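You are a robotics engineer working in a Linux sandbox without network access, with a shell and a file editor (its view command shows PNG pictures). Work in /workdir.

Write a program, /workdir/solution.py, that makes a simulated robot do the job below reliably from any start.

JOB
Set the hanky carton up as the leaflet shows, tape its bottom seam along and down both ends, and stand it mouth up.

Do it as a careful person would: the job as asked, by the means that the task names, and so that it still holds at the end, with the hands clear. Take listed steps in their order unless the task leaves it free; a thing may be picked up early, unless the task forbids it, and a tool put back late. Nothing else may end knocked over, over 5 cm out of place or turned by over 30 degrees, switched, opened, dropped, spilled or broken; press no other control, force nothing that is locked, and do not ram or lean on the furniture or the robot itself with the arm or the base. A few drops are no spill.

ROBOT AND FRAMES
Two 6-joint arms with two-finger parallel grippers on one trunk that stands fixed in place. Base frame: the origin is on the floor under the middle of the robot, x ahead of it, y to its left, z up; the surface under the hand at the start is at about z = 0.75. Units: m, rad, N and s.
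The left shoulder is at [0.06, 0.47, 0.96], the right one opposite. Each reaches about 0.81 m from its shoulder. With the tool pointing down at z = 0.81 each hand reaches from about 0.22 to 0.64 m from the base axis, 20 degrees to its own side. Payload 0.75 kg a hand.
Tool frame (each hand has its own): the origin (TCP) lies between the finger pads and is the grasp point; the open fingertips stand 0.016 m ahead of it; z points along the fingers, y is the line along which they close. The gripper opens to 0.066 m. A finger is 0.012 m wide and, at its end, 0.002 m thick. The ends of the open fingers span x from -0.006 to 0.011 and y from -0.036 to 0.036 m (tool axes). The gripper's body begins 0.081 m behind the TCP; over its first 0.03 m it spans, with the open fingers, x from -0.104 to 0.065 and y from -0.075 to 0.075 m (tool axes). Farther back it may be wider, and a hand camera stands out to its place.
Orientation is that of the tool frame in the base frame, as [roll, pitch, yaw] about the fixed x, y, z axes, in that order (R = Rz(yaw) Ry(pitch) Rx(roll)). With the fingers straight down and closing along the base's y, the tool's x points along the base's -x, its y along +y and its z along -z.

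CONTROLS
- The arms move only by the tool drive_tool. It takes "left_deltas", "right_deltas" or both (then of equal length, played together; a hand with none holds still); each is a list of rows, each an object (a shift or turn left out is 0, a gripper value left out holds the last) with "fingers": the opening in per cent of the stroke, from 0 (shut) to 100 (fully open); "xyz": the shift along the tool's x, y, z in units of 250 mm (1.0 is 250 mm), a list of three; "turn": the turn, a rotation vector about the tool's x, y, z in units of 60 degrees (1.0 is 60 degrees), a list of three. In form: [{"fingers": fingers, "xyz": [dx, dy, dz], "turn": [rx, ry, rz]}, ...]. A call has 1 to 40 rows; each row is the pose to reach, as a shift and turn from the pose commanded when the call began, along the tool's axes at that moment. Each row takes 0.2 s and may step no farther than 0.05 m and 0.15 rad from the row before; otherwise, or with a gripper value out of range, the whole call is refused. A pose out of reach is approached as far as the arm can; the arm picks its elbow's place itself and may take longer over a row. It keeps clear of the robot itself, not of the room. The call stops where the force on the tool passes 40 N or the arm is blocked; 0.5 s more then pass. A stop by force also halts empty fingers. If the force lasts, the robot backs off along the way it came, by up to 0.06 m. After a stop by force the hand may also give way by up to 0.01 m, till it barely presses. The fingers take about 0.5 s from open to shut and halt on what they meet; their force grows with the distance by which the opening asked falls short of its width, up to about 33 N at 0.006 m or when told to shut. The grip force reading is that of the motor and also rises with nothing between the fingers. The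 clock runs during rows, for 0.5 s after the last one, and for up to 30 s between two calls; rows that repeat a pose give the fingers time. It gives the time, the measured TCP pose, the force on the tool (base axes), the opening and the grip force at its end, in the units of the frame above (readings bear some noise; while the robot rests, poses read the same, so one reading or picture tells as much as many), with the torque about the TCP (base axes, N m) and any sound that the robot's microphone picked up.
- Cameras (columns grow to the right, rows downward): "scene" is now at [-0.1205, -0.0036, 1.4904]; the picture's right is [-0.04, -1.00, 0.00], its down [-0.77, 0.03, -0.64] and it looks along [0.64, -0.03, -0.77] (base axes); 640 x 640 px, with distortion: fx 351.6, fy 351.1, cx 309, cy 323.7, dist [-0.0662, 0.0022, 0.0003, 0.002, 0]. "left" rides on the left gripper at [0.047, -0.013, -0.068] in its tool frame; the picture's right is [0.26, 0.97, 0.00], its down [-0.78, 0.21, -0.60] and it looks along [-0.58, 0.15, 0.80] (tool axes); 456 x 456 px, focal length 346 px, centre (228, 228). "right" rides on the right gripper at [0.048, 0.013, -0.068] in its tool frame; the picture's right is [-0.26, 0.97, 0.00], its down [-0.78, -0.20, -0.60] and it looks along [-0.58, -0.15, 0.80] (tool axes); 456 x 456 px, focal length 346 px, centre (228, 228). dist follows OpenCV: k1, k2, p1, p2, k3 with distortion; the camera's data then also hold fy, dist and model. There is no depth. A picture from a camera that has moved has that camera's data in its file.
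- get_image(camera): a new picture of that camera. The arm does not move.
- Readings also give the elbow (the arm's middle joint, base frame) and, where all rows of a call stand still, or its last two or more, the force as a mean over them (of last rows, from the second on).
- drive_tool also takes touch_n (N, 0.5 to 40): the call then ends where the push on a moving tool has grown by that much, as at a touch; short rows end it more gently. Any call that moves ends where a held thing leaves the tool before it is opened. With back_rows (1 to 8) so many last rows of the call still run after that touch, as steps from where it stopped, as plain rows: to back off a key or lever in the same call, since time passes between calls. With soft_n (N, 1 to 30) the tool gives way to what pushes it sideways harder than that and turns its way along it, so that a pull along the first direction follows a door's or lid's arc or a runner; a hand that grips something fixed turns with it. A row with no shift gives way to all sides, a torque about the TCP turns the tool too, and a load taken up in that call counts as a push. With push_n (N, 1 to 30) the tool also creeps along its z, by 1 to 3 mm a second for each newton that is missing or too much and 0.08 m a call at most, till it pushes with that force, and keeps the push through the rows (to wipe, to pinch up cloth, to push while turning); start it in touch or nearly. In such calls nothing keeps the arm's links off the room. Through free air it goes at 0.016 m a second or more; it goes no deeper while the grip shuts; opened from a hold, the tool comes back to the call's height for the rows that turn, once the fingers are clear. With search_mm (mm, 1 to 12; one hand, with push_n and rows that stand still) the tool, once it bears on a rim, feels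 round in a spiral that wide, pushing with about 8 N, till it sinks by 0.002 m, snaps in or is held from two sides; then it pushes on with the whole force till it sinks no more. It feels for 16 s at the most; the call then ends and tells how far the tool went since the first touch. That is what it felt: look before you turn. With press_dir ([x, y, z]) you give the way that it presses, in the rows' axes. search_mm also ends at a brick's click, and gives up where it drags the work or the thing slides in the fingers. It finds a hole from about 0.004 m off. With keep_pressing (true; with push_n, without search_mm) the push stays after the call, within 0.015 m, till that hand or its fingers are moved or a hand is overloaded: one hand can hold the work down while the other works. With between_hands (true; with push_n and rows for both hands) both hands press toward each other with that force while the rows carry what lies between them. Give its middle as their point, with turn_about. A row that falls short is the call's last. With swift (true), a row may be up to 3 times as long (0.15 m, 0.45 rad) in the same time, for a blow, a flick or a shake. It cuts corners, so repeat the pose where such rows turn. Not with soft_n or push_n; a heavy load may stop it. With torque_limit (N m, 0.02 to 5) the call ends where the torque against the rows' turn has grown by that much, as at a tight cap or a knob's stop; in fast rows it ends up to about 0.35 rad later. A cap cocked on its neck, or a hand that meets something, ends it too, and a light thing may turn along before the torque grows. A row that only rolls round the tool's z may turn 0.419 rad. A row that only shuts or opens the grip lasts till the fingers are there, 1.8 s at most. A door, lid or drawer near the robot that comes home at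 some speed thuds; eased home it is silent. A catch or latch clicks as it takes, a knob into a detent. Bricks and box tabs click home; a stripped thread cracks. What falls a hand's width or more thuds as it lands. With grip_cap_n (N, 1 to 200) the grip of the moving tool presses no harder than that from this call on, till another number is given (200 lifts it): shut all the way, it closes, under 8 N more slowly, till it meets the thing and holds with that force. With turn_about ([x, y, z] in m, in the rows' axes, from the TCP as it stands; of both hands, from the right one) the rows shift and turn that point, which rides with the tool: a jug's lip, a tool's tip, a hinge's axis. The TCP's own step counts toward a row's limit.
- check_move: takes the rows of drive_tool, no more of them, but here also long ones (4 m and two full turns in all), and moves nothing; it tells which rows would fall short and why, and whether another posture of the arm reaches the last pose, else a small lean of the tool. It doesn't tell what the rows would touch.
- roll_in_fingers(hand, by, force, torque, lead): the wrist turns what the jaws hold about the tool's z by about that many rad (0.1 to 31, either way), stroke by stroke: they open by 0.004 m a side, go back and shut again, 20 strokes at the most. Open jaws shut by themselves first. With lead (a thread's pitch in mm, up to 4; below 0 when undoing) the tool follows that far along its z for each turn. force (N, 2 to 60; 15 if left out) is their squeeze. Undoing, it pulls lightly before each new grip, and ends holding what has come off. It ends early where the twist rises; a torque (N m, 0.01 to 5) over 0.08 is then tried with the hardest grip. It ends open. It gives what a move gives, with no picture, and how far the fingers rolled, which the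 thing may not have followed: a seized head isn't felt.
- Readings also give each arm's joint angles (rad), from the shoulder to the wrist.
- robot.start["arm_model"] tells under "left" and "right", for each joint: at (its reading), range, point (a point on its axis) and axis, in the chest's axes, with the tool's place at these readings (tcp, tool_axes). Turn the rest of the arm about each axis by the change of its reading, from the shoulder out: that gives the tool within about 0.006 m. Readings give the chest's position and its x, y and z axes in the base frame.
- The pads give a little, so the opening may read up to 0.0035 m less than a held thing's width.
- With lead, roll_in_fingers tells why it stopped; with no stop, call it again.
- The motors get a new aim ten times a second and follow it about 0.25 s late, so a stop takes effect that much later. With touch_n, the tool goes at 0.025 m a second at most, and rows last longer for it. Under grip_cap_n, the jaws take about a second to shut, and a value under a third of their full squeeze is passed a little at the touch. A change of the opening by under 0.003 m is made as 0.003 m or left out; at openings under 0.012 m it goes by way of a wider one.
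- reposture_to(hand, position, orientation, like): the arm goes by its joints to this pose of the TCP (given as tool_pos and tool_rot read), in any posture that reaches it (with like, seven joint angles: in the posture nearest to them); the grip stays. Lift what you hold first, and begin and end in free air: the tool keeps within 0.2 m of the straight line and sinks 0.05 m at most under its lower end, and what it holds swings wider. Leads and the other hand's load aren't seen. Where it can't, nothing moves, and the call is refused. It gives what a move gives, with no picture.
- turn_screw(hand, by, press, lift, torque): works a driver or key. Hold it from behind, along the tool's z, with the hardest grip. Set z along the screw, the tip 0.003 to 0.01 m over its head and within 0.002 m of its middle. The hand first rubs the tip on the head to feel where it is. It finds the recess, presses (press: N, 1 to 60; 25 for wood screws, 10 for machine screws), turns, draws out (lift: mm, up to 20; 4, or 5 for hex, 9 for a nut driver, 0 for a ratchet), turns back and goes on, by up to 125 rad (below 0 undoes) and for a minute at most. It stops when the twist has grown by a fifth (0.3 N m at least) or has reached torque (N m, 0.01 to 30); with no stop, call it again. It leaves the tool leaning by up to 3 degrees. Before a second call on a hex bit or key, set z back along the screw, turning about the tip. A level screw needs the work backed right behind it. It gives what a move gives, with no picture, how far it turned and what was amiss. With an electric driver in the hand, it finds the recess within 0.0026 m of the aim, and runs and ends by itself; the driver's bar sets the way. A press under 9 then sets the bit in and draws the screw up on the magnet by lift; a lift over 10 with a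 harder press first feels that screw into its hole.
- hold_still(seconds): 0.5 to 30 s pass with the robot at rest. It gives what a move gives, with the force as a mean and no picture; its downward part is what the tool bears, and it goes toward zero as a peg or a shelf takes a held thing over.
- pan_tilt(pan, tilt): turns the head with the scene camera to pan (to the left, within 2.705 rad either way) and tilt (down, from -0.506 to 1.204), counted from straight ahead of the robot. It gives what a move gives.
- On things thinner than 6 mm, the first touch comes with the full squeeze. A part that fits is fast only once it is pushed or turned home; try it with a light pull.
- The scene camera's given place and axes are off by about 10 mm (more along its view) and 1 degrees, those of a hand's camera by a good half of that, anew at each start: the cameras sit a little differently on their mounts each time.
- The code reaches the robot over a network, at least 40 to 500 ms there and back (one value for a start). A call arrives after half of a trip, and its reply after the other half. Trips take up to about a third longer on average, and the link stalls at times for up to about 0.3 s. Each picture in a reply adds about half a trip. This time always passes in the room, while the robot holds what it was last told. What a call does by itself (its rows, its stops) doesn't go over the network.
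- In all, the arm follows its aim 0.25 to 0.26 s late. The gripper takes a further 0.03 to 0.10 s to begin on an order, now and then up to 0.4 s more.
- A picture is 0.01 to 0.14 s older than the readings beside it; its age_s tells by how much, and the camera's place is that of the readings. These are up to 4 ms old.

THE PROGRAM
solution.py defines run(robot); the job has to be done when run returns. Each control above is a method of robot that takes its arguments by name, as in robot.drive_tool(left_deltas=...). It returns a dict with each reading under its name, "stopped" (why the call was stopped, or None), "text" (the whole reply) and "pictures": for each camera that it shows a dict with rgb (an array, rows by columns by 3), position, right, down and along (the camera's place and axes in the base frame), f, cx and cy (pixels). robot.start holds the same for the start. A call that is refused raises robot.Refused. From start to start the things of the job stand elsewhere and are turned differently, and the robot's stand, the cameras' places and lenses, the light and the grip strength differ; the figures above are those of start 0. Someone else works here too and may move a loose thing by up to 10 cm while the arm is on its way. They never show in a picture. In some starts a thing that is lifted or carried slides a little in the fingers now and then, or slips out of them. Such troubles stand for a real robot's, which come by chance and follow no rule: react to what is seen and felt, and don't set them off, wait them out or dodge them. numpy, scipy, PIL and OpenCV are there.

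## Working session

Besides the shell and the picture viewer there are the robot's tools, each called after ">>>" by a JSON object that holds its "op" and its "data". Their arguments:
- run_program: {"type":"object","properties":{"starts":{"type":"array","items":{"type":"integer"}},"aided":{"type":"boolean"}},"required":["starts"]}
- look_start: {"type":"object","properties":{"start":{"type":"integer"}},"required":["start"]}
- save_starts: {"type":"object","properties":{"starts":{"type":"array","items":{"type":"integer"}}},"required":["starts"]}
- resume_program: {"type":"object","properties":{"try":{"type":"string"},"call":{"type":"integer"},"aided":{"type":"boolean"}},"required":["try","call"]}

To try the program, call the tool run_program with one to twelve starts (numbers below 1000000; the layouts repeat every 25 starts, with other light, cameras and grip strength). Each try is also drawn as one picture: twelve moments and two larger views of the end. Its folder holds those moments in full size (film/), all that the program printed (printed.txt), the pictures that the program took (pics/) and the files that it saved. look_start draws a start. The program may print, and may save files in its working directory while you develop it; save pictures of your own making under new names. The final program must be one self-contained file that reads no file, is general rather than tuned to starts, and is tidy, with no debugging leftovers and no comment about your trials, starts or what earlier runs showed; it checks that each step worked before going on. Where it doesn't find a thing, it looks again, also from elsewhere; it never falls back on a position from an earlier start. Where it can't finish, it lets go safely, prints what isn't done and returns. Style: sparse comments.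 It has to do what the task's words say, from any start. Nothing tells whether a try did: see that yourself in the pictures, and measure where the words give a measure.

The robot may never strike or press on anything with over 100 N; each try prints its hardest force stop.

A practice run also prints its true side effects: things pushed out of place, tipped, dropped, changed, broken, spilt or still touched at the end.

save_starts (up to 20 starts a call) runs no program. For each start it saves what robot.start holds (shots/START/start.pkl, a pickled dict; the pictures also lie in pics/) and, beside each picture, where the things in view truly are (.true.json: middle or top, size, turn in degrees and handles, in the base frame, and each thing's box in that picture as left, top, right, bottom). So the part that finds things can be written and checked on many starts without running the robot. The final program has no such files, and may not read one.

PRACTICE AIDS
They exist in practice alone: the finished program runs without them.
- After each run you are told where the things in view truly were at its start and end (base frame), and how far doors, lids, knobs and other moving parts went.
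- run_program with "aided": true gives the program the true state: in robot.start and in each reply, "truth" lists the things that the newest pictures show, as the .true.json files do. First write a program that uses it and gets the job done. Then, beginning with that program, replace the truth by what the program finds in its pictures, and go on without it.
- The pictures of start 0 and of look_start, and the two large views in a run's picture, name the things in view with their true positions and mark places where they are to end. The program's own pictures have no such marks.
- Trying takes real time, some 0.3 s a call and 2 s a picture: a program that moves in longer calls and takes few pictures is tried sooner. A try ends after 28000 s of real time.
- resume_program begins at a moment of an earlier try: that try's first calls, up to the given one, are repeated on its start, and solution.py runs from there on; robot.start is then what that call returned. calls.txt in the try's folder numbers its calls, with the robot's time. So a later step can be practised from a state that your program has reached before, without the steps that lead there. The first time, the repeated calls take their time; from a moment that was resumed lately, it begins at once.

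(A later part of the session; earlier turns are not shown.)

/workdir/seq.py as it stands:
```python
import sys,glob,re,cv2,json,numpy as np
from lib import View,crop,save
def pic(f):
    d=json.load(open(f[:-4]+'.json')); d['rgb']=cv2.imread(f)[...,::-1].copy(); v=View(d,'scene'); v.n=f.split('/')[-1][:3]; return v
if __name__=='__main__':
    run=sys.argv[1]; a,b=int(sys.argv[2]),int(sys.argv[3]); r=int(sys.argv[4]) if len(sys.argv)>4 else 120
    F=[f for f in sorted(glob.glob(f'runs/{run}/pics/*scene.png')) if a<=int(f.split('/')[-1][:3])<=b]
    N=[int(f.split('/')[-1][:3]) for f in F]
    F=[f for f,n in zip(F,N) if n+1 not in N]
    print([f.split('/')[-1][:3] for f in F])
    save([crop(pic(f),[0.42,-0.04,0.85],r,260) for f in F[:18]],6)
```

```bash
cd /workdir; cat f_old10/[0-8]*.py > solution.py; sed -n '/hold_side/,$p' runs/112_start122/log.txt | cut -c1-170
```

```text
-- hold_side
301 636s sw l[398 -54 975] e[-0 1 -2] F[-4 4 -0] w0 W=89 [342 -153 875] -43/90
302 637s m l[399 -56 946] e[0 -0 -3] F[0 -1 10] W=89 [342 -153 875] -43/90
303 638s m l[400 -56 946] e[1 -0 -3] F[3 -2 16] W=89 [342 -153 875] -43/90
304 640s m r[204 79 1070] e[-1 1 1] F[1 -8 -5] p1.0 w21.9 T0.38  W=89 [342 -153 875] -43/90
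305 642s m r[188 95 1041] e[1 -0 3] F[1 -8 -5] p0.0 w21.9 T0.40  W=89 [342 -153 875] -43/90
306 644s m r[180 103 1007] e[1 -0 3] F[0 -1 -3] p0.0 w21.9 T0.32  W=89 [342 -153 875] -43/90
307 645s m r[180 101 998] e[-3 2 -6] F[-5 10 -5] p5.5 w21.9 T0.66 rip W=89 [342 -153 875] -43/90
308 646s m r[182 102 999] e[2 1 5] F[-3 -3 -3] p6.5 w21.9 T0.58  W=89 [342 -153 875] -43/90
309 647s m r[184 97 987] e[-1 0 -6] F[-4 8 -5] p6.5 w21.9 T0.60 rip W=89 [342 -153 875] -43/90
310 648s m r[191 92 994] e[1 -1 0] F[-4 11 -4] p6.5 w21.9 T0.61  W=89 [342 -153 875] -43/90
311 649s m r[193 92 988] e[2 0 5] F[-4 6 -3] p6.5 w21.9 T0.62  W=89 [342 -153 875] -43/90
312 650s m r[193 89 977] e[2 -1 -3] F[-5 10 -4] p7.3 w22.2 T0.70  W=89 [342 -153 875] -43/90
313 651s m r[194 88 979] e[2 -2 -4] F[-6 7 -5] p8.1 w22.3 T0.79  W=89 [342 -153 875] -43/90
314 651s m r[195 87 979] e[1 -2 -1] F[-6 13 -4] p8.9 w22.6 T0.84  W=89 [342 -153 875] -43/90
315 652s m r[197 86 980] e[2 -1 -3] F[-5 8 -5] p9.5 w22.7 T0.87  W=89 [342 -153 875] -43/90
316 653s m r[197 85 980] e[1 -1 0] F[-6 12 -5] p9.5 w22.7 T0.81  W=89 [343 -153 875] -43/90
317 654s m r[199 84 983] e[2 -1 -0] F[-6 12 -5] p9.5 w23.0 T0.94  W=89 [343 -153 875] -43/90
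318 655s m r[208 75 998] e[1 -1 -0] F[-3 9 -5] p5.5 w23.1 T0.66  W=89 [343 -153 875] -43/90
319 656s m r[217 67 1010] e[1 -1 -1] F[-3 10 -5] p5.0 w23.0 T0.65  W=89 [343 -153 875] -43/90
  !! 320 drive_tool heard: snap
320 658s m r[230 54 1025] e[0 -1 -0] F[-2 9 -4] p4.5 w23.0 T0.59 snap W=89 [343 -153 875] -43/90
321 659s m r[207 75 1035] e[-2 -0 5] F[0 -6 -5] p0.0 w23.0 T0.30  W=89 [343 -153 875] -43/90
322 663s m r[226 58 1120] e[-3 2 3] F[1 8 -3] p0.0 w23.0 T0.18  W=89 [343 -153 875] -43/90
323 664s m l[399 -55 947] e[1 1 -2] F[-0 1 5] W=89 [343 -153 875] -43/90
324 665s m l[401 -15 996] e[2 1 -3] F[5 -4 -0] W=89 [343 -153 875] -43/90
325 669s sw l[431 356 1130] e[-3 3 2] F[-1 0 -1] w0 W=89 [343 -153 875] -43/90
326 674s m r[286 -148 1184] e[-3 -4 7] F[1 3 -2] p0.0 w22.9 T0.14  W=89 [343 -153 875] -43/90
say whole True
327 681s sw r[424 -460 917] e[1 1 4] F[0 1 -2] p0.0 w22.0 T0.35  W=89 [343 -153 875] -43/90
-- lay_gun
329 683s m r[425 -460 819] e[1 1 1] F[0 -0 -1] p0.0 w22.0 T0.31  W=89 [343 -153 875] -43/90
330 686s m r[425 -460 778] e[2 1 3] F[-1 -1 0] p0.0 w21.9 T0.26  W=89 [343 -153 875] -43/90
330 686s low r[425 -460 778] e[2 1 3] F[-1 -1 0] p0.0 w21.9 T0.26  W=89 [343 -153 875] -43/90
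331 687s g r[424 -459 777] e[1 2 2] F[-1 -0 1] w66 W=89 bB=90 fB=90 lB=92 rB=92 [343 -153 875] -43/90
332 689s m r[423 -459 914] e[0 2 1] F[1 0 -3] W=89 bB=90 fB=90 lB=92 rB=92 [343 -153 875] -43/90
333 695s sw r[433 -356 1128] e[-1 -3 -0] F[-4 -0 -1] w66 W=89 bB=90 fB=90 lB=92 rB=92 [343 -153 875] -43/90
336 695s see bottom up [386 -102] -43 W89 [90 90 90 90] q0.48/249 d[-5 -2] 0 W=89 bB=90 fB=90 lB=92 rB=92  (5s)
say contrast [0.27 0.29 0.3  0.34 0.38 0.43 0.48 0.51 0.56 0.64]
337 695s see seam True (0s)
say contrast [0.81 0.89 0.82 0.1 ]
338 695s see tail True (0s)
```

```bash
cd /workdir && cat f/[0-8]*.py > solution.py && python3 -m py_compile solution.py && python3 -m pyflakes solution.py 2>&1 | head; awk '{ if (length($0)>m) m=length($0) } END {print m}' solution.py; grep -n "pickle\|open(" solution.py | grep -v "def open\|can_open\|self.open" | head; rm -rf f_old11; cp -r f f_old11
```

```text
python3.13: No module named pyflakes
143
```

>>> {"op": "run_program", "data": {"starts": [1047,1026,1027,1029,1032,1034,1036,1039,1042,1044], "aided": false}}

```text
start 1047: the program ran to its end; ended at 856 s after 372 calls; force stops 0; side effects: none; picture: runs/113_start1047/film.png
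truly, at the start (base frame, m): hanky carton left bottom flap middle [0.423, 0.158, 0.757], turned to 0.0 degrees (shut 90.0, open 0.0); hanky carton front bottom flap middle [0.394, 0.138, 0.751], turned to 0.0 degrees (shut 90.0, open 0.0); hanky carton left wall middle [0.479, 0.092, 0.757], turned to 2.0 degrees (shut 90.0, open 0.0); hanky carton back wall middle [0.346, -0.021, 0.76], turned to 178.0 degrees (shut 90.0, open 0.0); marker pen middle [0.555, 0.375, 0.759], turned 7.0 degrees; hanky carton back bottom flap middle [0.287, 0.047, 0.76], turned to 0.0 degrees (shut 90.0, open 0.0); hanky carton back top flap middle [0.405, -0.09, 0.76], turned to 0.0 degrees (shut 90.0, open 0.0); hanky carton left top flap middle [0.536, 0.026, 0.757], turned to 0.0 degrees (shut 90.0, open 0.0); new tape roll middle [0.555, 0.465, 0.774], turned -90.0 degrees; hanky carton front top flap middle [0.511, 0.001, 0.751], turned to 0.0 degrees (shut 90.0, open 0.0); carton leaflet middle [0.764, 0.018, 0.883], turned -83.0 degrees; blue tape gun middle [0.452, -0.344, 0.779], turned 17.0 degrees
truly, at the end (base frame, m): hanky carton middle [0.492, 0.01, 0.806], turned -108.0 degrees; hanky carton left top flap middle [0.456, 0.131, 0.893], turned to 0.0 degrees (shut 90.0, open 0.0); blue tape gun middle [0.446, -0.336, 0.779], turned 26.0 degrees; hanky carton right top flap middle [0.39, -0.072, 0.893], turned to 0.0 degrees (shut 90.0, open 0.0); marker pen middle [0.555, 0.375, 0.759], turned 7.0 degrees; new tape roll middle [0.555, 0.465, 0.774], turned -90.0 degrees; hanky carton back top flap middle [0.354, 0.048, 0.897], turned to -0.2 degrees (shut 90.0, open 0.0); hanky carton left wall middle [0.456, 0.131, 0.806], turned to 87.2 degrees (shut 90.0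, open 0.0); hanky carton front top flap middle [0.492, 0.01, 0.897], turned to 0.7 degrees (shut 90.0, open 0.0); hanky carton right wall middle [0.39, -0.072, 0.806], turned to 87.2 degrees (shut 90.0, open 0.0)
truly, parts that move: hanky carton left bottom flap turns from 90 (shut) to 0 (open) degrees: 0 at the start, 0 to 158 on the way, 90.6 at the end; hanky carton front bottom flap turns from 90 (shut) to 0 (open) degrees: 0 at the start, -1.5 to 90.7 on the way, 90.2 at the end; hanky carton left wall turns from 90 (shut) to 0 (open) degrees: 2 at the start, 2 to 135 on the way, 87.2 at the end; hanky carton back wall turns from 90 (shut) to 0 (open) degrees: 178 at the start, 45 to 178 on the way, 92.8 at the end; hanky carton back bottom flap turns from 90 (shut) to 0 (open) degrees: 0 at the start, -3.8 to 90.7 on the way, 90.2 at the end; hanky carton back top flap turns from 90 (shut) to 0 (open) degrees: 0 at the start, -5.5 to 2.1 on the way, -0.2 at the end; hanky carton left top flap turns from 90 (shut) to 0 (open) degrees: 0 at the start, 0 to 0 on the way, 0 at the end; hanky carton front top flap turns from 90 (shut) to 0 (open) degrees: 0 at the start, 0 to 12.8 on the way, 0.7 at the end
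The carton is set up, taped and stands mouth up.

start 1026: the program ran to its end; ended at 755 s after 322 calls; force stops 0; side effects: none; picture: runs/113_start1026/film.png
truly, at the start (base frame, m): hanky carton middle [0.394, -0.147, 0.751], turned -69.0 degrees; hanky carton left wall middle [0.382, -0.114, 0.757], turned to 2.0 degrees (shut 90.0, open 0.0); hanky carton left top flap middle [0.463, -0.083, 0.757], turned to 0.0 degrees (shut 90.0, open 0.0); hanky carton left bottom flap middle [0.301, -0.145, 0.757], turned to 0.0 degrees (shut 90.0, open 0.0); hanky carton front top flap middle [0.479, -0.114, 0.751], turned to 0.0 degrees (shut 90.0, open 0.0); hanky carton front bottom flap middle [0.31, -0.179, 0.751], turned to 0.0 degrees (shut 90.0, open 0.0); hanky carton back bottom flap middle [0.36, -0.31, 0.76], turned to 0.0 degrees (shut 90.0, open 0.0); hanky carton back wall middle [0.445, -0.277, 0.76], turned to 178.0 degrees (shut 90.0, open 0.0); marker pen middle [0.555, 0.225, 0.759], turned 7.0 degrees; hanky carton back top flap middle [0.529, -0.245, 0.76], turned to 0.0 degrees (shut 90.0, open 0.0); blue tape gun middle [0.459, -0.516, 0.779], turned -22.0 degrees; carton leaflet middle [0.727, -0.078, 0.883], turned -93.0 degrees; new tape roll middle [0.555, 0.315, 0.774], turned -90.0 degrees
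truly, at the end (base frame, m): hanky carton middle [0.483, 0.005, 0.806], turned -108.0 degrees; hanky carton left top flap middle [0.447, 0.127, 0.893], turned to 0.0 degrees (shut 90.0, open 0.0); hanky carton right top flap middle [0.382, -0.076, 0.893], turned to -0.0 degrees (shut 90.0, open 0.0); new tape roll middle [0.555, 0.315, 0.774], turned -90.0 degrees; blue tape gun middle [0.461, -0.517, 0.779], turned -23.0 degrees; hanky carton back top flap middle [0.346, 0.046, 0.897], turned to 0.1 degrees (shut 90.0, open 0.0); hanky carton left wall middle [0.447, 0.127, 0.806], turned to 88.6 degrees (shut 90.0, open 0.0); marker pen middle [0.555, 0.225, 0.759], turned 7.0 degrees; hanky carton front top flap middle [0.483, 0.005, 0.897], turned to 0.9 degrees (shut 90.0, open 0.0); hanky carton right wall middle [0.382, -0.076, 0.806], turned to 88.6 degrees (shut 90.0, open 0.0)
truly, parts that move: hanky carton left wall turns from 90 (shut) to 0 (open) degrees: 2 at the start, 2 to 135 on the way, 88.6 at the end; hanky carton left top flap turns from 90 (shut) to 0 (open) degrees: 0 at the start, 0 to 0 on the way, 0 at the end; hanky carton left bottom flap turns from 90 (shut) to 0 (open) degrees: 0 at the start, 0 to 157.7 on the way, 90.2 at the end; hanky carton front top flap turns from 90 (shut) to 0 (open) degrees: 0 at the start, 0 to 11.9 on the way, 0.9 at the end; hanky carton front bottom flap turns from 90 (shut) to 0 (open) degrees: 0 at the start, -0.2 to 90.9 on the way, 90.3 at the end; hanky carton back bottom flap turns from 90 (shut) to 0 (open) degrees: 0 at the start, -4 to 90.6 on the way, 90.3 at the end; hanky carton back wall turns from 90 (shut) to 0 (open) degrees: 178 at the start, 45 to 178 on the way, 91.4 at the end; hanky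 carton back top flap turns from 90 (shut) to 0 (open) degrees: 0 at the start, -4.8 to 2.4 on the way, 0.1 at the end
The carton is set up, taped and stands mouth up.

start 1027: the program ran to its end; ended at 693 s after 313 calls; force stops 0; side effects: none; picture: runs/113_start1027/film.png
truly, at the start (base frame, m): hanky carton back bottom flap middle [0.323, 0.068, 0.76], turned to 0.0 degrees (shut 90.0, open 0.0); hanky carton back wall middle [0.341, -0.02, 0.76], turned to 178.0 degrees (shut 90.0, open 0.0); hanky carton front bottom flap middle [0.46, 0.096, 0.751], turned to 0.0 degrees (shut 90.0, open 0.0); hanky carton left bottom flap middle [0.495, 0.1, 0.757], turned to 0.0 degrees (shut 90.0, open 0.0); hanky carton back top flap middle [0.359, -0.109, 0.76], turned to 0.0 degrees (shut 90.0, open 0.0); hanky carton left wall middle [0.513, 0.014, 0.757], turned to 2.0 degrees (shut 90.0, open 0.0); hanky carton front top flap middle [0.496, -0.081, 0.751], turned to 0.0 degrees (shut 90.0, open 0.0); marker pen middle [0.555, 0.275, 0.759], turned 7.0 degrees; hanky carton left top flap middle [0.53, -0.071, 0.757], turned to 0.0 degrees (shut 90.0, open 0.0); new tape roll middle [0.555, 0.365, 0.774], turned -90.0 degrees
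truly, at the end (base frame, m): hanky carton middle [0.48, 0.011, 0.806], turned -108.0 degrees; hanky carton left top flap middle [0.444, 0.133, 0.893], turned to 0.0 degrees (shut 90.0, open 0.0); blue tape gun middle [0.48, -0.43, 0.779], turned -4.0 degrees; hanky carton right top flap middle [0.378, -0.07, 0.893], turned to -0.0 degrees (shut 90.0, open 0.0); new tape roll middle [0.555, 0.365, 0.774], turned -90.0 degrees; hanky carton back top flap middle [0.343, 0.052, 0.897], turned to 0.3 degrees (shut 90.0, open 0.0); hanky carton left wall middle [0.444, 0.133, 0.806], turned to 88.1 degrees (shut 90.0, open 0.0); marker pen middle [0.555, 0.275, 0.759], turned 7.0 degrees; hanky carton front top flap middle [0.478, 0.012, 0.897], turned to 3.3 degrees (shut 90.0, open 0.0); hanky carton right wall middle [0.378, -0.07, 0.806], turned to 88.1 degrees (shut 90.0, open 0.0)
truly, parts that move: hanky carton back bottom flap turns from 90 (shut) to 0 (open) degrees: 0 at the start, -5.1 to 90.4 on the way, 90.2 at the end; hanky carton back wall turns from 90 (shut) to 0 (open) degrees: 178 at the start, 45 to 178 on the way, 91.9 at the end; hanky carton front bottom flap turns from 90 (shut) to 0 (open) degrees: 0 at the start, -8.6 to 90.5 on the way, 90.3 at the end; hanky carton left bottom flap turns from 90 (shut) to 0 (open) degrees: 0 at the start, 0 to 157.9 on the way, 89.9 at the end; hanky carton back top flap turns from 90 (shut) to 0 (open) degrees: 0 at the start, -6.5 to 1.8 on the way, 0.3 at the end; hanky carton left wall turns from 90 (shut) to 0 (open) degrees: 2 at the start, 2 to 135 on the way, 88.1 at the end; hanky carton front top flap turns from 90 (shut) to 0 (open) degrees: 0 at the start, 0 to 16.4 on the way, 3.3 at the end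; hanky carton left top flap turns from 90 (shut) to 0 (open) degrees: 0 at the start, 0 to 0 on the way, 0 at the end
Looking again, since stopped in row 5 (right hand): the held thing left the tool; the commanded pose is now the measured one.
The carton is set up, taped and stands mouth up.

start 1029: the program ran to its end; ended at 994 s after 473 calls; force stops 0; side effects: none; picture: runs/113_start1029/film.png
truly, at the start (base frame, m): hanky carton middle [0.419, 0.144, 0.751], turned -98.0 degrees; hanky carton back wall middle [0.4, 0.006, 0.76], turned to 178.0 degrees (shut 90.0, open 0.0); hanky carton back bottom flap middle [0.311, 0.018, 0.76], turned to 0.0 degrees (shut 90.0, open 0.0); hanky carton back top flap middle [0.49, -0.007, 0.76], turned to 0.0 degrees (shut 90.0, open 0.0); hanky carton front bottom flap middle [0.33, 0.156, 0.751], turned to 0.0 degrees (shut 90.0, open 0.0); marker pen middle [0.555, 0.425, 0.759], turned 7.0 degrees; new tape roll middle [0.555, 0.515, 0.774], turned -90.0 degrees; hanky carton left bottom flap middle [0.338, 0.191, 0.757], turned to 0.0 degrees (shut 90.0, open 0.0); hanky carton left wall middle [0.424, 0.179, 0.757], turned to 2.0 degrees (shut 90.0, open 0.0); blue tape gun middle [0.44, -0.285, 0.779], turned 0.0 degrees; hanky carton left top flap middle [0.51, 0.167, 0.757], turned to 0.0 degrees (shut 90.0, open 0.0); carton leaflet middle [0.73, 0.04, 0.883], turned -90.0 degrees
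truly, at the end (base frame, m): hanky carton middle [0.484, 0.013, 0.806], turned -108.0 degrees; hanky carton left top flap middle [0.449, 0.133, 0.893], turned to -0.0 degrees (shut 90.0, open 0.0); blue tape gun middle [0.441, -0.283, 0.779], turned 0.0 degrees; hanky carton right top flap middle [0.382, -0.07, 0.893], turned to -0.0 degrees (shut 90.0, open 0.0); hanky carton left wall middle [0.449, 0.133, 0.806], turned to 87.2 degrees (shut 90.0, open 0.0); hanky carton back top flap middle [0.347, 0.051, 0.897], turned to 0.5 degrees (shut 90.0, open 0.0); marker pen middle [0.555, 0.425, 0.759], turned 7.0 degrees; new tape roll middle [0.555, 0.515, 0.774], turned -90.0 degrees; hanky carton front top flap middle [0.484, 0.013, 0.897], turned to 0.7 degrees (shut 90.0, open 0.0); hanky carton right wall middle [0.382, -0.069, 0.806], turned to 87.2 degrees (shut 90.0, open 0.0)
truly, parts that move: hanky carton back wall turns from 90 (shut) to 0 (open) degrees: 178 at the start, 45 to 178 on the way, 92.8 at the end; hanky carton back bottom flap turns from 90 (shut) to 0 (open) degrees: 0 at the start, -4.1 to 90.5 on the way, 90.2 at the end; hanky carton back top flap turns from 90 (shut) to 0 (open) degrees: 0 at the start, -4.9 to 2.6 on the way, 0.5 at the end; hanky carton front bottom flap turns from 90 (shut) to 0 (open) degrees: 0 at the start, -2.1 to 90.6 on the way, 90.2 at the end; hanky carton left bottom flap turns from 90 (shut) to 0 (open) degrees: 0 at the start, 0 to 157.4 on the way, 90.4 at the end; hanky carton left wall turns from 90 (shut) to 0 (open) degrees: 2 at the start, 2 to 135 on the way, 87.2 at the end; hanky carton left top flap turns from 90 (shut) to 0 (open) degrees: 0 at the start, 0 to 0 on the way, -0 at the end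; hanky carton front top flap turns from 90 (shut) to 0 (open) degrees: 0 at the start, -0.4 to 9.4 on the way, 0.7 at the end
Looking again, since a pose is out of reach.
The carton is set up, taped and stands mouth up.

start 1032: the program ran to its end; ended at 795 s after 365 calls; force stops 0; side effects: none; picture: runs/113_start1032/film.png
truly, at the start (base frame, m): hanky carton left bottom flap middle [0.294, -0.066, 0.757], turned to 0.0 degrees (shut 90.0, open 0.0); hanky carton left top flap middle [0.273, 0.107, 0.757], turned to 0.0 degrees (shut 90.0, open 0.0); hanky carton front bottom flap middle [0.329, -0.065, 0.751], turned to 0.0 degrees (shut 90.0, open 0.0); hanky carton front top flap middle [0.307, 0.115, 0.751], turned to 0.0 degrees (shut 90.0, open 0.0); hanky carton left wall middle [0.283, 0.021, 0.757], turned to 2.0 degrees (shut 90.0, open 0.0); hanky carton back top flap middle [0.446, 0.132, 0.76], turned to 0.0 degrees (shut 90.0, open 0.0); hanky carton back wall middle [0.457, 0.042, 0.76], turned to 178.0 degrees (shut 90.0, open 0.0); hanky carton back bottom flap middle [0.468, -0.047, 0.76], turned to 0.0 degrees (shut 90.0, open 0.0); blue tape gun middle [0.383, -0.261, 0.779], turned -14.0 degrees; carton leaflet middle [0.68, 0.101, 0.883], turned -91.0 degrees; marker pen middle [0.505, 0.375, 0.759], turned 7.0 degrees
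truly, at the end (base frame, m): hanky carton middle [0.483, 0.017, 0.806], turned -107.0 degrees; hanky carton left top flap middle [0.445, 0.139, 0.893], turned to 0.3 degrees (shut 90.0, open 0.0); blue tape gun middle [0.383, -0.254, 0.779], turned -14.0 degrees; hanky carton right top flap middle [0.384, -0.065, 0.893], turned to -0.0 degrees (shut 90.0, open 0.0); new tape roll middle [0.505, 0.465, 0.774], turned -90.0 degrees; marker pen middle [0.505, 0.375, 0.759], turned 7.0 degrees; hanky carton left wall middle [0.445, 0.139, 0.806], turned to 89.2 degrees (shut 90.0, open 0.0); hanky carton back top flap middle [0.346, 0.057, 0.897], turned to 0.3 degrees (shut 90.0, open 0.0); hanky carton front top flap middle [0.483, 0.018, 0.897], turned to 1.1 degrees (shut 90.0, open 0.0); hanky carton right wall middle [0.384, -0.065, 0.806], turned to 89.2 degrees (shut 90.0, open 0.0); used tissue carton first short base flap middle [0.742, -0.357, 0.818], turned to -8.8 degrees (shut 90.0, open 0.0); flat cup carton first short base flap middle [0.714, -0.371, 0.786], turned to 0.1 degrees (shut 90.0, open 0.0); used tissue carton second long base flap middle [0.739, -0.38, 0.808], turned to -0.0 degrees (shut 90.0, open 0.0); flat biscuit carton first short base flap middle [0.73, -0.37, 0.792], turned to 0.1 degrees (shut 90.0, open 0.0); flat cup carton second long base flap middle [0.714, -0.406, 0.783], turned to 0.0 degrees (shut 90.0, open 0.0); flat biscuit carton second long base flap middle [0.727, -0.399, 0.789], turned to 0.0 degrees (shut 90.0, open 0.0)
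truly, parts that move: hanky carton left bottom flap turns from 90 (shut) to 0 (open) degrees: 0 at the start, 0 to 157.9 on the way, 90 at the end; hanky carton left top flap turns from 90 (shut) to 0 (open) degrees: 0 at the start, 0 to 0.6 on the way, 0.3 at the end; hanky carton front bottom flap turns from 90 (shut) to 0 (open) degrees: 0 at the start, -1.5 to 90.5 on the way, 90.3 at the end; hanky carton front top flap turns from 90 (shut) to 0 (open) degrees: 0 at the start, -0.1 to 9.2 on the way, 1.1 at the end; hanky carton left wall turns from 90 (shut) to 0 (open) degrees: 2 at the start, 2 to 135.1 on the way, 89.2 at the end; hanky carton back top flap turns from 90 (shut) to 0 (open) degrees: 0 at the start, -3.5 to 2.3 on the way, 0.3 at the end; hanky carton back wall turns from 90 (shut) to 0 (open) degrees: 178 at the start, 45 to 178 on the way, 90.8 at the end; hanky carton back bottom flap turns from 90 (shut) to 0 (open) degrees: 0 at the start, -4.1 to 90.4 on the way, 90.3 at the end
The carton is set up, taped and stands mouth up.

start 1034: the program ran to its end; ended at 1050 s after 476 calls; force stops 0; side effects: none; picture: runs/113_start1034/film.png
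truly, at the start (base frame, m): hanky carton back bottom flap middle [0.39, -0.068, 0.76], turned to 0.0 degrees (shut 90.0, open 0.0); hanky carton front bottom flap middle [0.339, 0.062, 0.751], turned to 0.0 degrees (shut 90.0, open 0.0); hanky carton left bottom flap middle [0.33, 0.096, 0.757], turned to 0.0 degrees (shut 90.0, open 0.0); hanky carton back wall middle [0.474, -0.035, 0.76], turned to 178.0 degrees (shut 90.0, open 0.0); marker pen middle [0.605, 0.375, 0.759], turned 7.0 degrees; new tape roll middle [0.605, 0.465, 0.774], turned -90.0 degrees; hanky carton left wall middle [0.411, 0.128, 0.757], turned to 2.0 degrees (shut 90.0, open 0.0); hanky carton left top flap middle [0.492, 0.159, 0.757], turned to 0.0 degrees (shut 90.0, open 0.0); hanky carton front top flap middle [0.508, 0.128, 0.751], turned to 0.0 degrees (shut 90.0, open 0.0); hanky carton back top flap middle [0.559, -0.003, 0.76], turned to 0.0 degrees (shut 90.0, open 0.0); blue tape gun middle [0.453, -0.32, 0.779], turned 12.0 degrees; carton leaflet middle [0.723, 0.067, 0.883], turned -89.0 degrees
truly, at the end (base frame, m): hanky carton middle [0.489, 0.007, 0.806], turned -107.0 degrees; hanky carton left top flap middle [0.452, 0.128, 0.893], turned to -0.0 degrees (shut 90.0, open 0.0); blue tape gun middle [0.456, -0.322, 0.779], turned 10.0 degrees; hanky carton right top flap middle [0.388, -0.075, 0.893], turned to 0.0 degrees (shut 90.0, open 0.0); hanky carton left wall middle [0.452, 0.128, 0.806], turned to 88.4 degrees (shut 90.0, open 0.0); hanky carton back top flap middle [0.351, 0.046, 0.897], turned to 0.7 degrees (shut 90.0, open 0.0); marker pen middle [0.605, 0.375, 0.759], turned 7.0 degrees; new tape roll middle [0.605, 0.465, 0.774], turned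 -90.0 degrees; hanky carton front top flap middle [0.488, 0.007, 0.897], turned to 1.0 degrees (shut 90.0, open 0.0); hanky carton right wall middle [0.388, -0.075, 0.806], turned to 88.4 degrees (shut 90.0, open 0.0)
truly, parts that move: hanky carton back bottom flap turns from 90 (shut) to 0 (open) degrees: 0 at the start, -4.7 to 90.4 on the way, 90.2 at the end; hanky carton front bottom flap turns from 90 (shut) to 0 (open) degrees: 0 at the start, -1.5 to 90.4 on the way, 90.3 at the end; hanky carton left bottom flap turns from 90 (shut) to 0 (open) degrees: 0 at the start, 0 to 157.8 on the way, 90 at the end; hanky carton back wall turns from 90 (shut) to 0 (open) degrees: 178 at the start, 45 to 178 on the way, 91.6 at the end; hanky carton left wall turns from 90 (shut) to 0 (open) degrees: 2 at the start, 2 to 135.1 on the way, 88.4 at the end; hanky carton left top flap turns from 90 (shut) to 0 (open) degrees: 0 at the start, 0 to 0 on the way, -0 at the end; hanky carton front top flap turns from 90 (shut) to 0 (open) degrees: 0 at the start, -0.1 to 10.5 on the way, 1 at the end; hanky carton back top flap turns from 90 (shut) to 0 (open) degrees: 0 at the start, -5.2 to 2.4 on the way, 0.7 at the end
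Looking again, since stopped in row 24 (right hand): the held thing left the tool; the commanded pose is now the measured one.
Looking again, since stopped in row 7 (right hand): the arm was blocked; the commanded pose is now the measured one.
The carton is set up, taped and stands mouth up.

start 1036: the program ran to its end; ended at 801 s after 346 calls; force stops 0; side effects: none; picture: runs/113_start1036/film.png
truly, at the start (base frame, m): hanky carton middle [0.451, 0.015, 0.751], turned -79.0 degrees; hanky carton left bottom flap middle [0.359, 0.034, 0.757], turned to 0.0 degrees (shut 90.0, open 0.0); hanky carton back bottom flap middle [0.388, -0.139, 0.76], turned to 0.0 degrees (shut 90.0, open 0.0); hanky carton left wall middle [0.445, 0.049, 0.757], turned to 2.0 degrees (shut 90.0, open 0.0); hanky carton front bottom flap middle [0.363, -0.002, 0.751], turned to 0.0 degrees (shut 90.0, open 0.0); blue tape gun middle [0.413, -0.292, 0.779], turned -13.0 degrees; hanky carton back wall middle [0.477, -0.123, 0.76], turned to 178.0 degrees (shut 90.0, open 0.0); hanky carton left top flap middle [0.531, 0.065, 0.757], turned to 0.0 degrees (shut 90.0, open 0.0); hanky carton front top flap middle [0.54, 0.031, 0.751], turned to 0.0 degrees (shut 90.0, open 0.0); hanky carton back top flap middle [0.566, -0.106, 0.76], turned to 0.0 degrees (shut 90.0, open 0.0); marker pen middle [0.555, 0.325, 0.759], turned 7.0 degrees; new tape roll middle [0.555, 0.415, 0.774], turned -90.0 degrees
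truly, at the end (base frame, m): hanky carton middle [0.483, 0.015, 0.806], turned -105.0 degrees; hanky carton left top flap middle [0.441, 0.135, 0.893], turned to -0.0 degrees (shut 90.0, open 0.0); blue tape gun middle [0.415, -0.289, 0.779], turned -13.0 degrees; hanky carton right top flap middle [0.386, -0.071, 0.893], turned to 0.0 degrees (shut 90.0, open 0.0); new tape roll middle [0.555, 0.415, 0.774], turned -90.0 degrees; hanky carton left wall middle [0.441, 0.135, 0.806], turned to 88.5 degrees (shut 90.0, open 0.0); hanky carton back top flap middle [0.345, 0.049, 0.897], turned to 0.5 degrees (shut 90.0, open 0.0); marker pen middle [0.555, 0.325, 0.759], turned 7.0 degrees; hanky carton front top flap middle [0.483, 0.015, 0.897], turned to 1.3 degrees (shut 90.0, open 0.0); hanky carton right wall middle [0.386, -0.071, 0.806], turned to 88.5 degrees (shut 90.0, open 0.0)
truly, parts that move: hanky carton left bottom flap turns from 90 (shut) to 0 (open) degrees: 0 at the start, 0 to 158.1 on the way, 89.9 at the end; hanky carton back bottom flap turns from 90 (shut) to 0 (open) degrees: 0 at the start, -3.7 to 90.5 on the way, 90.3 at the end; hanky carton left wall turns from 90 (shut) to 0 (open) degrees: 2 at the start, 2 to 135.1 on the way, 88.5 at the end; hanky carton front bottom flap turns from 90 (shut) to 0 (open) degrees: 0 at the start, -1.6 to 90.8 on the way, 90.3 at the end; hanky carton back wall turns from 90 (shut) to 0 (open) degrees: 178 at the start, 45 to 178 on the way, 91.5 at the end; hanky carton left top flap turns from 90 (shut) to 0 (open) degrees: 0 at the start, 0 to 0 on the way, -0 at the end; hanky carton front top flap turns from 90 (shut) to 0 (open) degrees: 0 at the start, 0 to 10.2 on the way, 1.3 at the end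; hanky carton back top flap turns from 90 (shut) to 0 (open) degrees: 0 at the start, -4.9 to 4 on the way, 0.5 at the end
The carton is set up, taped and stands mouth up.

start 1039: the program ran to its end; ended at 899 s after 379 calls; force stops 0; side effects: none; picture: runs/113_start1039/film.png
truly, at the start (base frame, m): hanky carton middle [0.502, 0.092, 0.751], turned -91.0 degrees; hanky carton left bottom flap middle [0.416, 0.129, 0.757], turned to 0.0 degrees (shut 90.0, open 0.0); hanky carton front bottom flap middle [0.412, 0.094, 0.751], turned to 0.0 degrees (shut 90.0, open 0.0); hanky carton left wall middle [0.503, 0.127, 0.757], turned to 2.0 degrees (shut 90.0, open 0.0); hanky carton back bottom flap middle [0.408, -0.045, 0.76], turned to 0.0 degrees (shut 90.0, open 0.0); hanky carton back wall middle [0.498, -0.048, 0.76], turned to 178.0 degrees (shut 90.0, open 0.0); hanky carton left top flap middle [0.59, 0.125, 0.757], turned to 0.0 degrees (shut 90.0, open 0.0); hanky carton front top flap middle [0.592, 0.09, 0.751], turned to 0.0 degrees (shut 90.0, open 0.0); marker pen middle [0.655, 0.425, 0.759], turned 7.0 degrees; blue tape gun middle [0.542, -0.218, 0.779], turned 4.0 degrees; hanky carton back top flap middle [0.589, -0.05, 0.76], turned to 0.0 degrees (shut 90.0, open 0.0); new tape roll middle [0.655, 0.515, 0.774], turned -90.0 degrees
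truly, at the end (base frame, m): hanky carton middle [0.505, 0.008, 0.806], turned -109.0 degrees; hanky carton left top flap middle [0.472, 0.13, 0.893], turned to 0.0 degrees (shut 90.0, open 0.0); hanky carton right top flap middle [0.402, -0.072, 0.893], turned to -0.0 degrees (shut 90.0, open 0.0); hanky carton back top flap middle [0.368, 0.049, 0.897], turned to -0.8 degrees (shut 90.0, open 0.0); hanky carton left wall middle [0.472, 0.13, 0.806], turned to 87.2 degrees (shut 90.0, open 0.0); blue tape gun middle [0.548, -0.218, 0.779], turned 3.0 degrees; hanky carton front top flap middle [0.503, 0.009, 0.897], turned to 3.8 degrees (shut 90.0, open 0.0); hanky carton right wall middle [0.401, -0.072, 0.806], turned to 87.2 degrees (shut 90.0, open 0.0); marker pen middle [0.655, 0.425, 0.759], turned 7.0 degrees; new tape roll middle [0.655, 0.515, 0.774], turned -90.0 degrees; hanky carton back wall middle [0.368, 0.049, 0.806], turned to 92.8 degrees (shut 90.0, open 0.0)
truly, parts that move: hanky carton left bottom flap turns from 90 (shut) to 0 (open) degrees: 0 at the start, 0 to 157.5 on the way, 90.5 at the end; hanky carton front bottom flap turns from 90 (shut) to 0 (open) degrees: 0 at the start, -1.3 to 90.4 on the way, 90.2 at the end; hanky carton left wall turns from 90 (shut) to 0 (open) degrees: 2 at the start, 2 to 135 on the way, 87.2 at the end; hanky carton back bottom flap turns from 90 (shut) to 0 (open) degrees: 0 at the start, -4.6 to 90.4 on the way, 90.2 at the end; hanky carton back wall turns from 90 (shut) to 0 (open) degrees: 178 at the start, 45 to 178 on the way, 92.8 at the end; hanky carton left top flap turns from 90 (shut) to 0 (open) degrees: 0 at the start, 0 to 0 on the way, 0 at the end; hanky carton front top flap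 turns from 90 (shut) to 0 (open) degrees: 0 at the start, 0 to 17.1 on the way, 3.8 at the end; hanky carton back top flap turns from 90 (shut) to 0 (open) degrees: 0 at the start, -4.8 to 2.1 on the way, -0.8 at the end
The carton is set up, taped and stands mouth up.

start 1042: the program ran to its end; ended at 738 s after 337 calls; force stops 0; side effects: none; picture: runs/113_start1042/film.png
truly, at the start (base frame, m): hanky carton middle [0.453, -0.065, 0.751], turned 78.0 degrees; hanky carton back top flap middle [0.393, 0.091, 0.76], turned to 0.0 degrees (shut 90.0, open 0.0); hanky carton left top flap middle [0.36, -0.081, 0.757], turned to 0.0 degrees (shut 90.0, open 0.0); hanky carton left wall middle [0.445, -0.099, 0.757], turned to 2.0 degrees (shut 90.0, open 0.0); hanky carton back wall middle [0.481, 0.072, 0.76], turned to 178.0 degrees (shut 90.0, open 0.0); hanky carton front top flap middle [0.364, -0.046, 0.751], turned to 0.0 degrees (shut 90.0, open 0.0); hanky carton left bottom flap middle [0.531, -0.117, 0.757], turned to 0.0 degrees (shut 90.0, open 0.0); hanky carton front bottom flap middle [0.541, -0.084, 0.751], turned to 0.0 degrees (shut 90.0, open 0.0); hanky carton back bottom flap middle [0.57, 0.053, 0.76], turned to 0.0 degrees (shut 90.0, open 0.0); blue tape gun middle [0.539, -0.448, 0.779], turned -18.0 degrees; marker pen middle [0.655, 0.225, 0.759], turned 7.0 degrees; new tape roll middle [0.655, 0.315, 0.774], turned -90.0 degrees
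truly, at the end (base frame, m): hanky carton middle [0.51, 0.003, 0.806], turned -110.0 degrees; hanky carton left top flap middle [0.477, 0.125, 0.893], turned to 0.3 degrees (shut 90.0, open 0.0); hanky carton right top flap middle [0.406, -0.076, 0.893], turned to 0.0 degrees (shut 90.0, open 0.0); blue tape gun middle [0.541, -0.444, 0.779], turned -19.0 degrees; hanky carton back top flap middle [0.374, 0.046, 0.897], turned to 0.8 degrees (shut 90.0, open 0.0); hanky carton left wall middle [0.477, 0.125, 0.806], turned to 87.9 degrees (shut 90.0, open 0.0); new tape roll middle [0.655, 0.315, 0.774], turned -90.0 degrees; hanky carton front top flap middle [0.508, 0.004, 0.897], turned to 3.1 degrees (shut 90.0, open 0.0); hanky carton right wall middle [0.406, -0.076, 0.806], turned to 87.9 degrees (shut 90.0, open 0.0); marker pen middle [0.655, 0.225, 0.759], turned 7.0 degrees; hanky carton back wall middle [0.373, 0.046, 0.806], turned to 92.1 degrees (shut 90.0, open 0.0)
truly, parts that move: hanky carton back top flap turns from 90 (shut) to 0 (open) degrees: 0 at the start, -3.1 to 2.1 on the way, 0.8 at the end; hanky carton left top flap turns from 90 (shut) to 0 (open) degrees: 0 at the start, 0 to 0.5 on the way, 0.3 at the end; hanky carton left wall turns from 90 (shut) to 0 (open) degrees: 2 at the start, 2 to 135 on the way, 87.9 at the end; hanky carton back wall turns from 90 (shut) to 0 (open) degrees: 178 at the start, 45 to 178 on the way, 92.1 at the end; hanky carton front top flap turns from 90 (shut) to 0 (open) degrees: 0 at the start, 0 to 15.2 on the way, 3.1 at the end; hanky carton left bottom flap turns from 90 (shut) to 0 (open) degrees: 0 at the start, 0 to 158 on the way, 89.9 at the end; hanky carton front bottom flap turns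 from 90 (shut) to 0 (open) degrees: 0 at the start, -1.7 to 90.4 on the way, 90.3 at the end; hanky carton back bottom flap turns from 90 (shut) to 0 (open) degrees: 0 at the start, -3.9 to 90.4 on the way, 90.2 at the end
The carton is set up, taped and stands mouth up.

start 1044: the program ran to its end; ended at 631 s after 302 calls; force stops 0; side effects: none; picture: runs/113_start1044/film.png
truly, at the start (base frame, m): hanky carton middle [0.407, -0.072, 0.751], turned -74.0 degrees; hanky carton back bottom flap middle [0.359, -0.231, 0.76], turned to 0.0 degrees (shut 90.0, open 0.0); hanky carton back wall middle [0.446, -0.206, 0.76], turned to 178.0 degrees (shut 90.0, open 0.0); hanky carton back top flap middle [0.533, -0.181, 0.76], turned to 0.0 degrees (shut 90.0, open 0.0); hanky carton front bottom flap middle [0.32, -0.097, 0.751], turned to 0.0 degrees (shut 90.0, open 0.0); hanky carton left bottom flap middle [0.314, -0.062, 0.757], turned to 0.0 degrees (shut 90.0, open 0.0); blue tape gun middle [0.506, -0.526, 0.779], turned 15.0 degrees; hanky carton left wall middle [0.397, -0.038, 0.757], turned to 2.0 degrees (shut 90.0, open 0.0); hanky carton front top flap middle [0.494, -0.047, 0.751], turned to 0.0 degrees (shut 90.0, open 0.0); hanky carton left top flap middle [0.481, -0.014, 0.757], turned to 0.0 degrees (shut 90.0, open 0.0)
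truly, at the end (base frame, m): hanky carton middle [0.48, 0.007, 0.806], turned -108.0 degrees; hanky carton left top flap middle [0.443, 0.128, 0.893], turned to -0.0 degrees (shut 90.0, open 0.0); hanky carton right top flap middle [0.379, -0.075, 0.893], turned to -0.0 degrees (shut 90.0, open 0.0); hanky carton left wall middle [0.443, 0.128, 0.806], turned to 88.2 degrees (shut 90.0, open 0.0); hanky carton back top flap middle [0.342, 0.046, 0.897], turned to -0.3 degrees (shut 90.0, open 0.0); new tape roll middle [0.605, 0.315, 0.774], turned -90.0 degrees; blue tape gun middle [0.509, -0.529, 0.779], turned 17.0 degrees; hanky carton front top flap middle [0.479, 0.007, 0.897], turned to 1.2 degrees (shut 90.0, open 0.0); marker pen middle [0.605, 0.225, 0.759], turned 7.0 degrees; hanky carton right wall middle [0.379, -0.075, 0.806], turned to 88.2 degrees (shut 90.0, open 0.0)
truly, parts that move: hanky carton back bottom flap turns from 90 (shut) to 0 (open) degrees: 0 at the start, -4.4 to 90.4 on the way, 90.3 at the end; hanky carton back wall turns from 90 (shut) to 0 (open) degrees: 178 at the start, 45 to 178 on the way, 91.8 at the end; hanky carton back top flap turns from 90 (shut) to 0 (open) degrees: 0 at the start, -5.3 to 1.9 on the way, -0.3 at the end; hanky carton front bottom flap turns from 90 (shut) to 0 (open) degrees: 0 at the start, -1.6 to 90.4 on the way, 90.3 at the end; hanky carton left bottom flap turns from 90 (shut) to 0 (open) degrees: 0 at the start, 0 to 158.2 on the way, 90 at the end; hanky carton left wall turns from 90 (shut) to 0 (open) degrees: 2 at the start, 2 to 135.1 on the way, 88.2 at the end; hanky carton front top flap turns from 90 (shut) to 0 (open) degrees: 0 at the start, 0 to 10.1 on the way, 1.2 at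 the end; hanky carton left top flap turns from 90 (shut) to 0 (open) degrees: 0 at the start, 0 to 0 on the way, -0 at the end
The carton is set up, taped and stands mouth up.
```

```bash
cd /workdir; cat ver.py; python3 ver.py runs/113_start1047 runs/113_start1026 runs/113_start1027 runs/113_start1029 runs/113_start1032 && cp v/a.png v/a1.png; python3 ver.py runs/113_start1034 runs/113_start1036 runs/113_start1039 runs/113_start1042 runs/113_start1044 && cp v/a.png v/a2.png; for d in runs/113_*; do echo $d $(grep -c snap $d/calls.txt); done; head -5 runs/113_start1034/calls.txt
```

```text
import sys,glob,cv2,numpy as np
from seq import pic
from lib import crop,save
tiles=[]
for run in sys.argv[1:]:
    F=sorted(glob.glob(f'runs/{run}/pics/*.png')); n=lambda f:int(f.split('/')[-1][:3])
    R=[f for f in F if 'right' in f and n(f)>100]
    R=[f for f in R if not any(abs(n(g)-n(f))==1 for g in R)]
    S=[f for f in F if 'scene' in f]
    r=R[-1]; s=[f for f in S if n(f)<n(r)-3][-1]
    a=crop(pic(s),[0.39,-0.1,0.89],62,300); b=cv2.resize(pic(r).rgb,(300,300),interpolation=cv2.INTER_AREA); c=crop(pic(S[-1]),[0.42,0.0,0.83],75,300)
    for t in (a,b,c):
        t=np.clip(t*(200/np.percentile(t,98)),0,255).astype(np.uint8); cv2.putText(t,run[-4:],(4,16),0,0.5,(255,255,0)); tiles.append(t)
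save(tiles,6)
runs/113_start1026 0
runs/113_start1027 0
runs/113_start1029 0
runs/113_start1032 0
runs/113_start1034 0
runs/113_start1036 0
runs/113_start1039 0
runs/113_start1042 0
runs/113_start1044 0
runs/113_start1047 0
1 1.2 s pan_tilt
2 3.5 s drive_tool
3 3.5 s get_image
4 3.6 s get_image
5 5.8 s drive_toolTraceback (most recent call last):
  File "/workdir/ver.py", line 10, in <module>
    r=R[-1]; s=[f for f in S if n(f)<n(r)-3][-1]
      ~^^^^
IndexError: list index out of range
Traceback (most recent call last):
  File "/workdir/ver.py", line 10, in <module>
    r=R[-1]; s=[f for f in S if n(f)<n(r)-3][-1]
      ~^^^^
IndexError: list index out of range
```

```bash
cd /workdir && python3 ver.py 113_start1047 113_start1026 113_start1027 113_start1029 113_start1032 && cp v/a.png v/a1.png; python3 ver.py 113_start1034 113_start1036 113_start1039 113_start1042 113_start1044 && cp v/a.png v/a2.png; ls -la v/a1.png v/a2.png
```

```text
-rw-r--r-- 1 agent agent 1767495 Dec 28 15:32 v/a1.png
-rw-r--r-- 1 agent agent 1789799 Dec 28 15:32 v/a2.png
```

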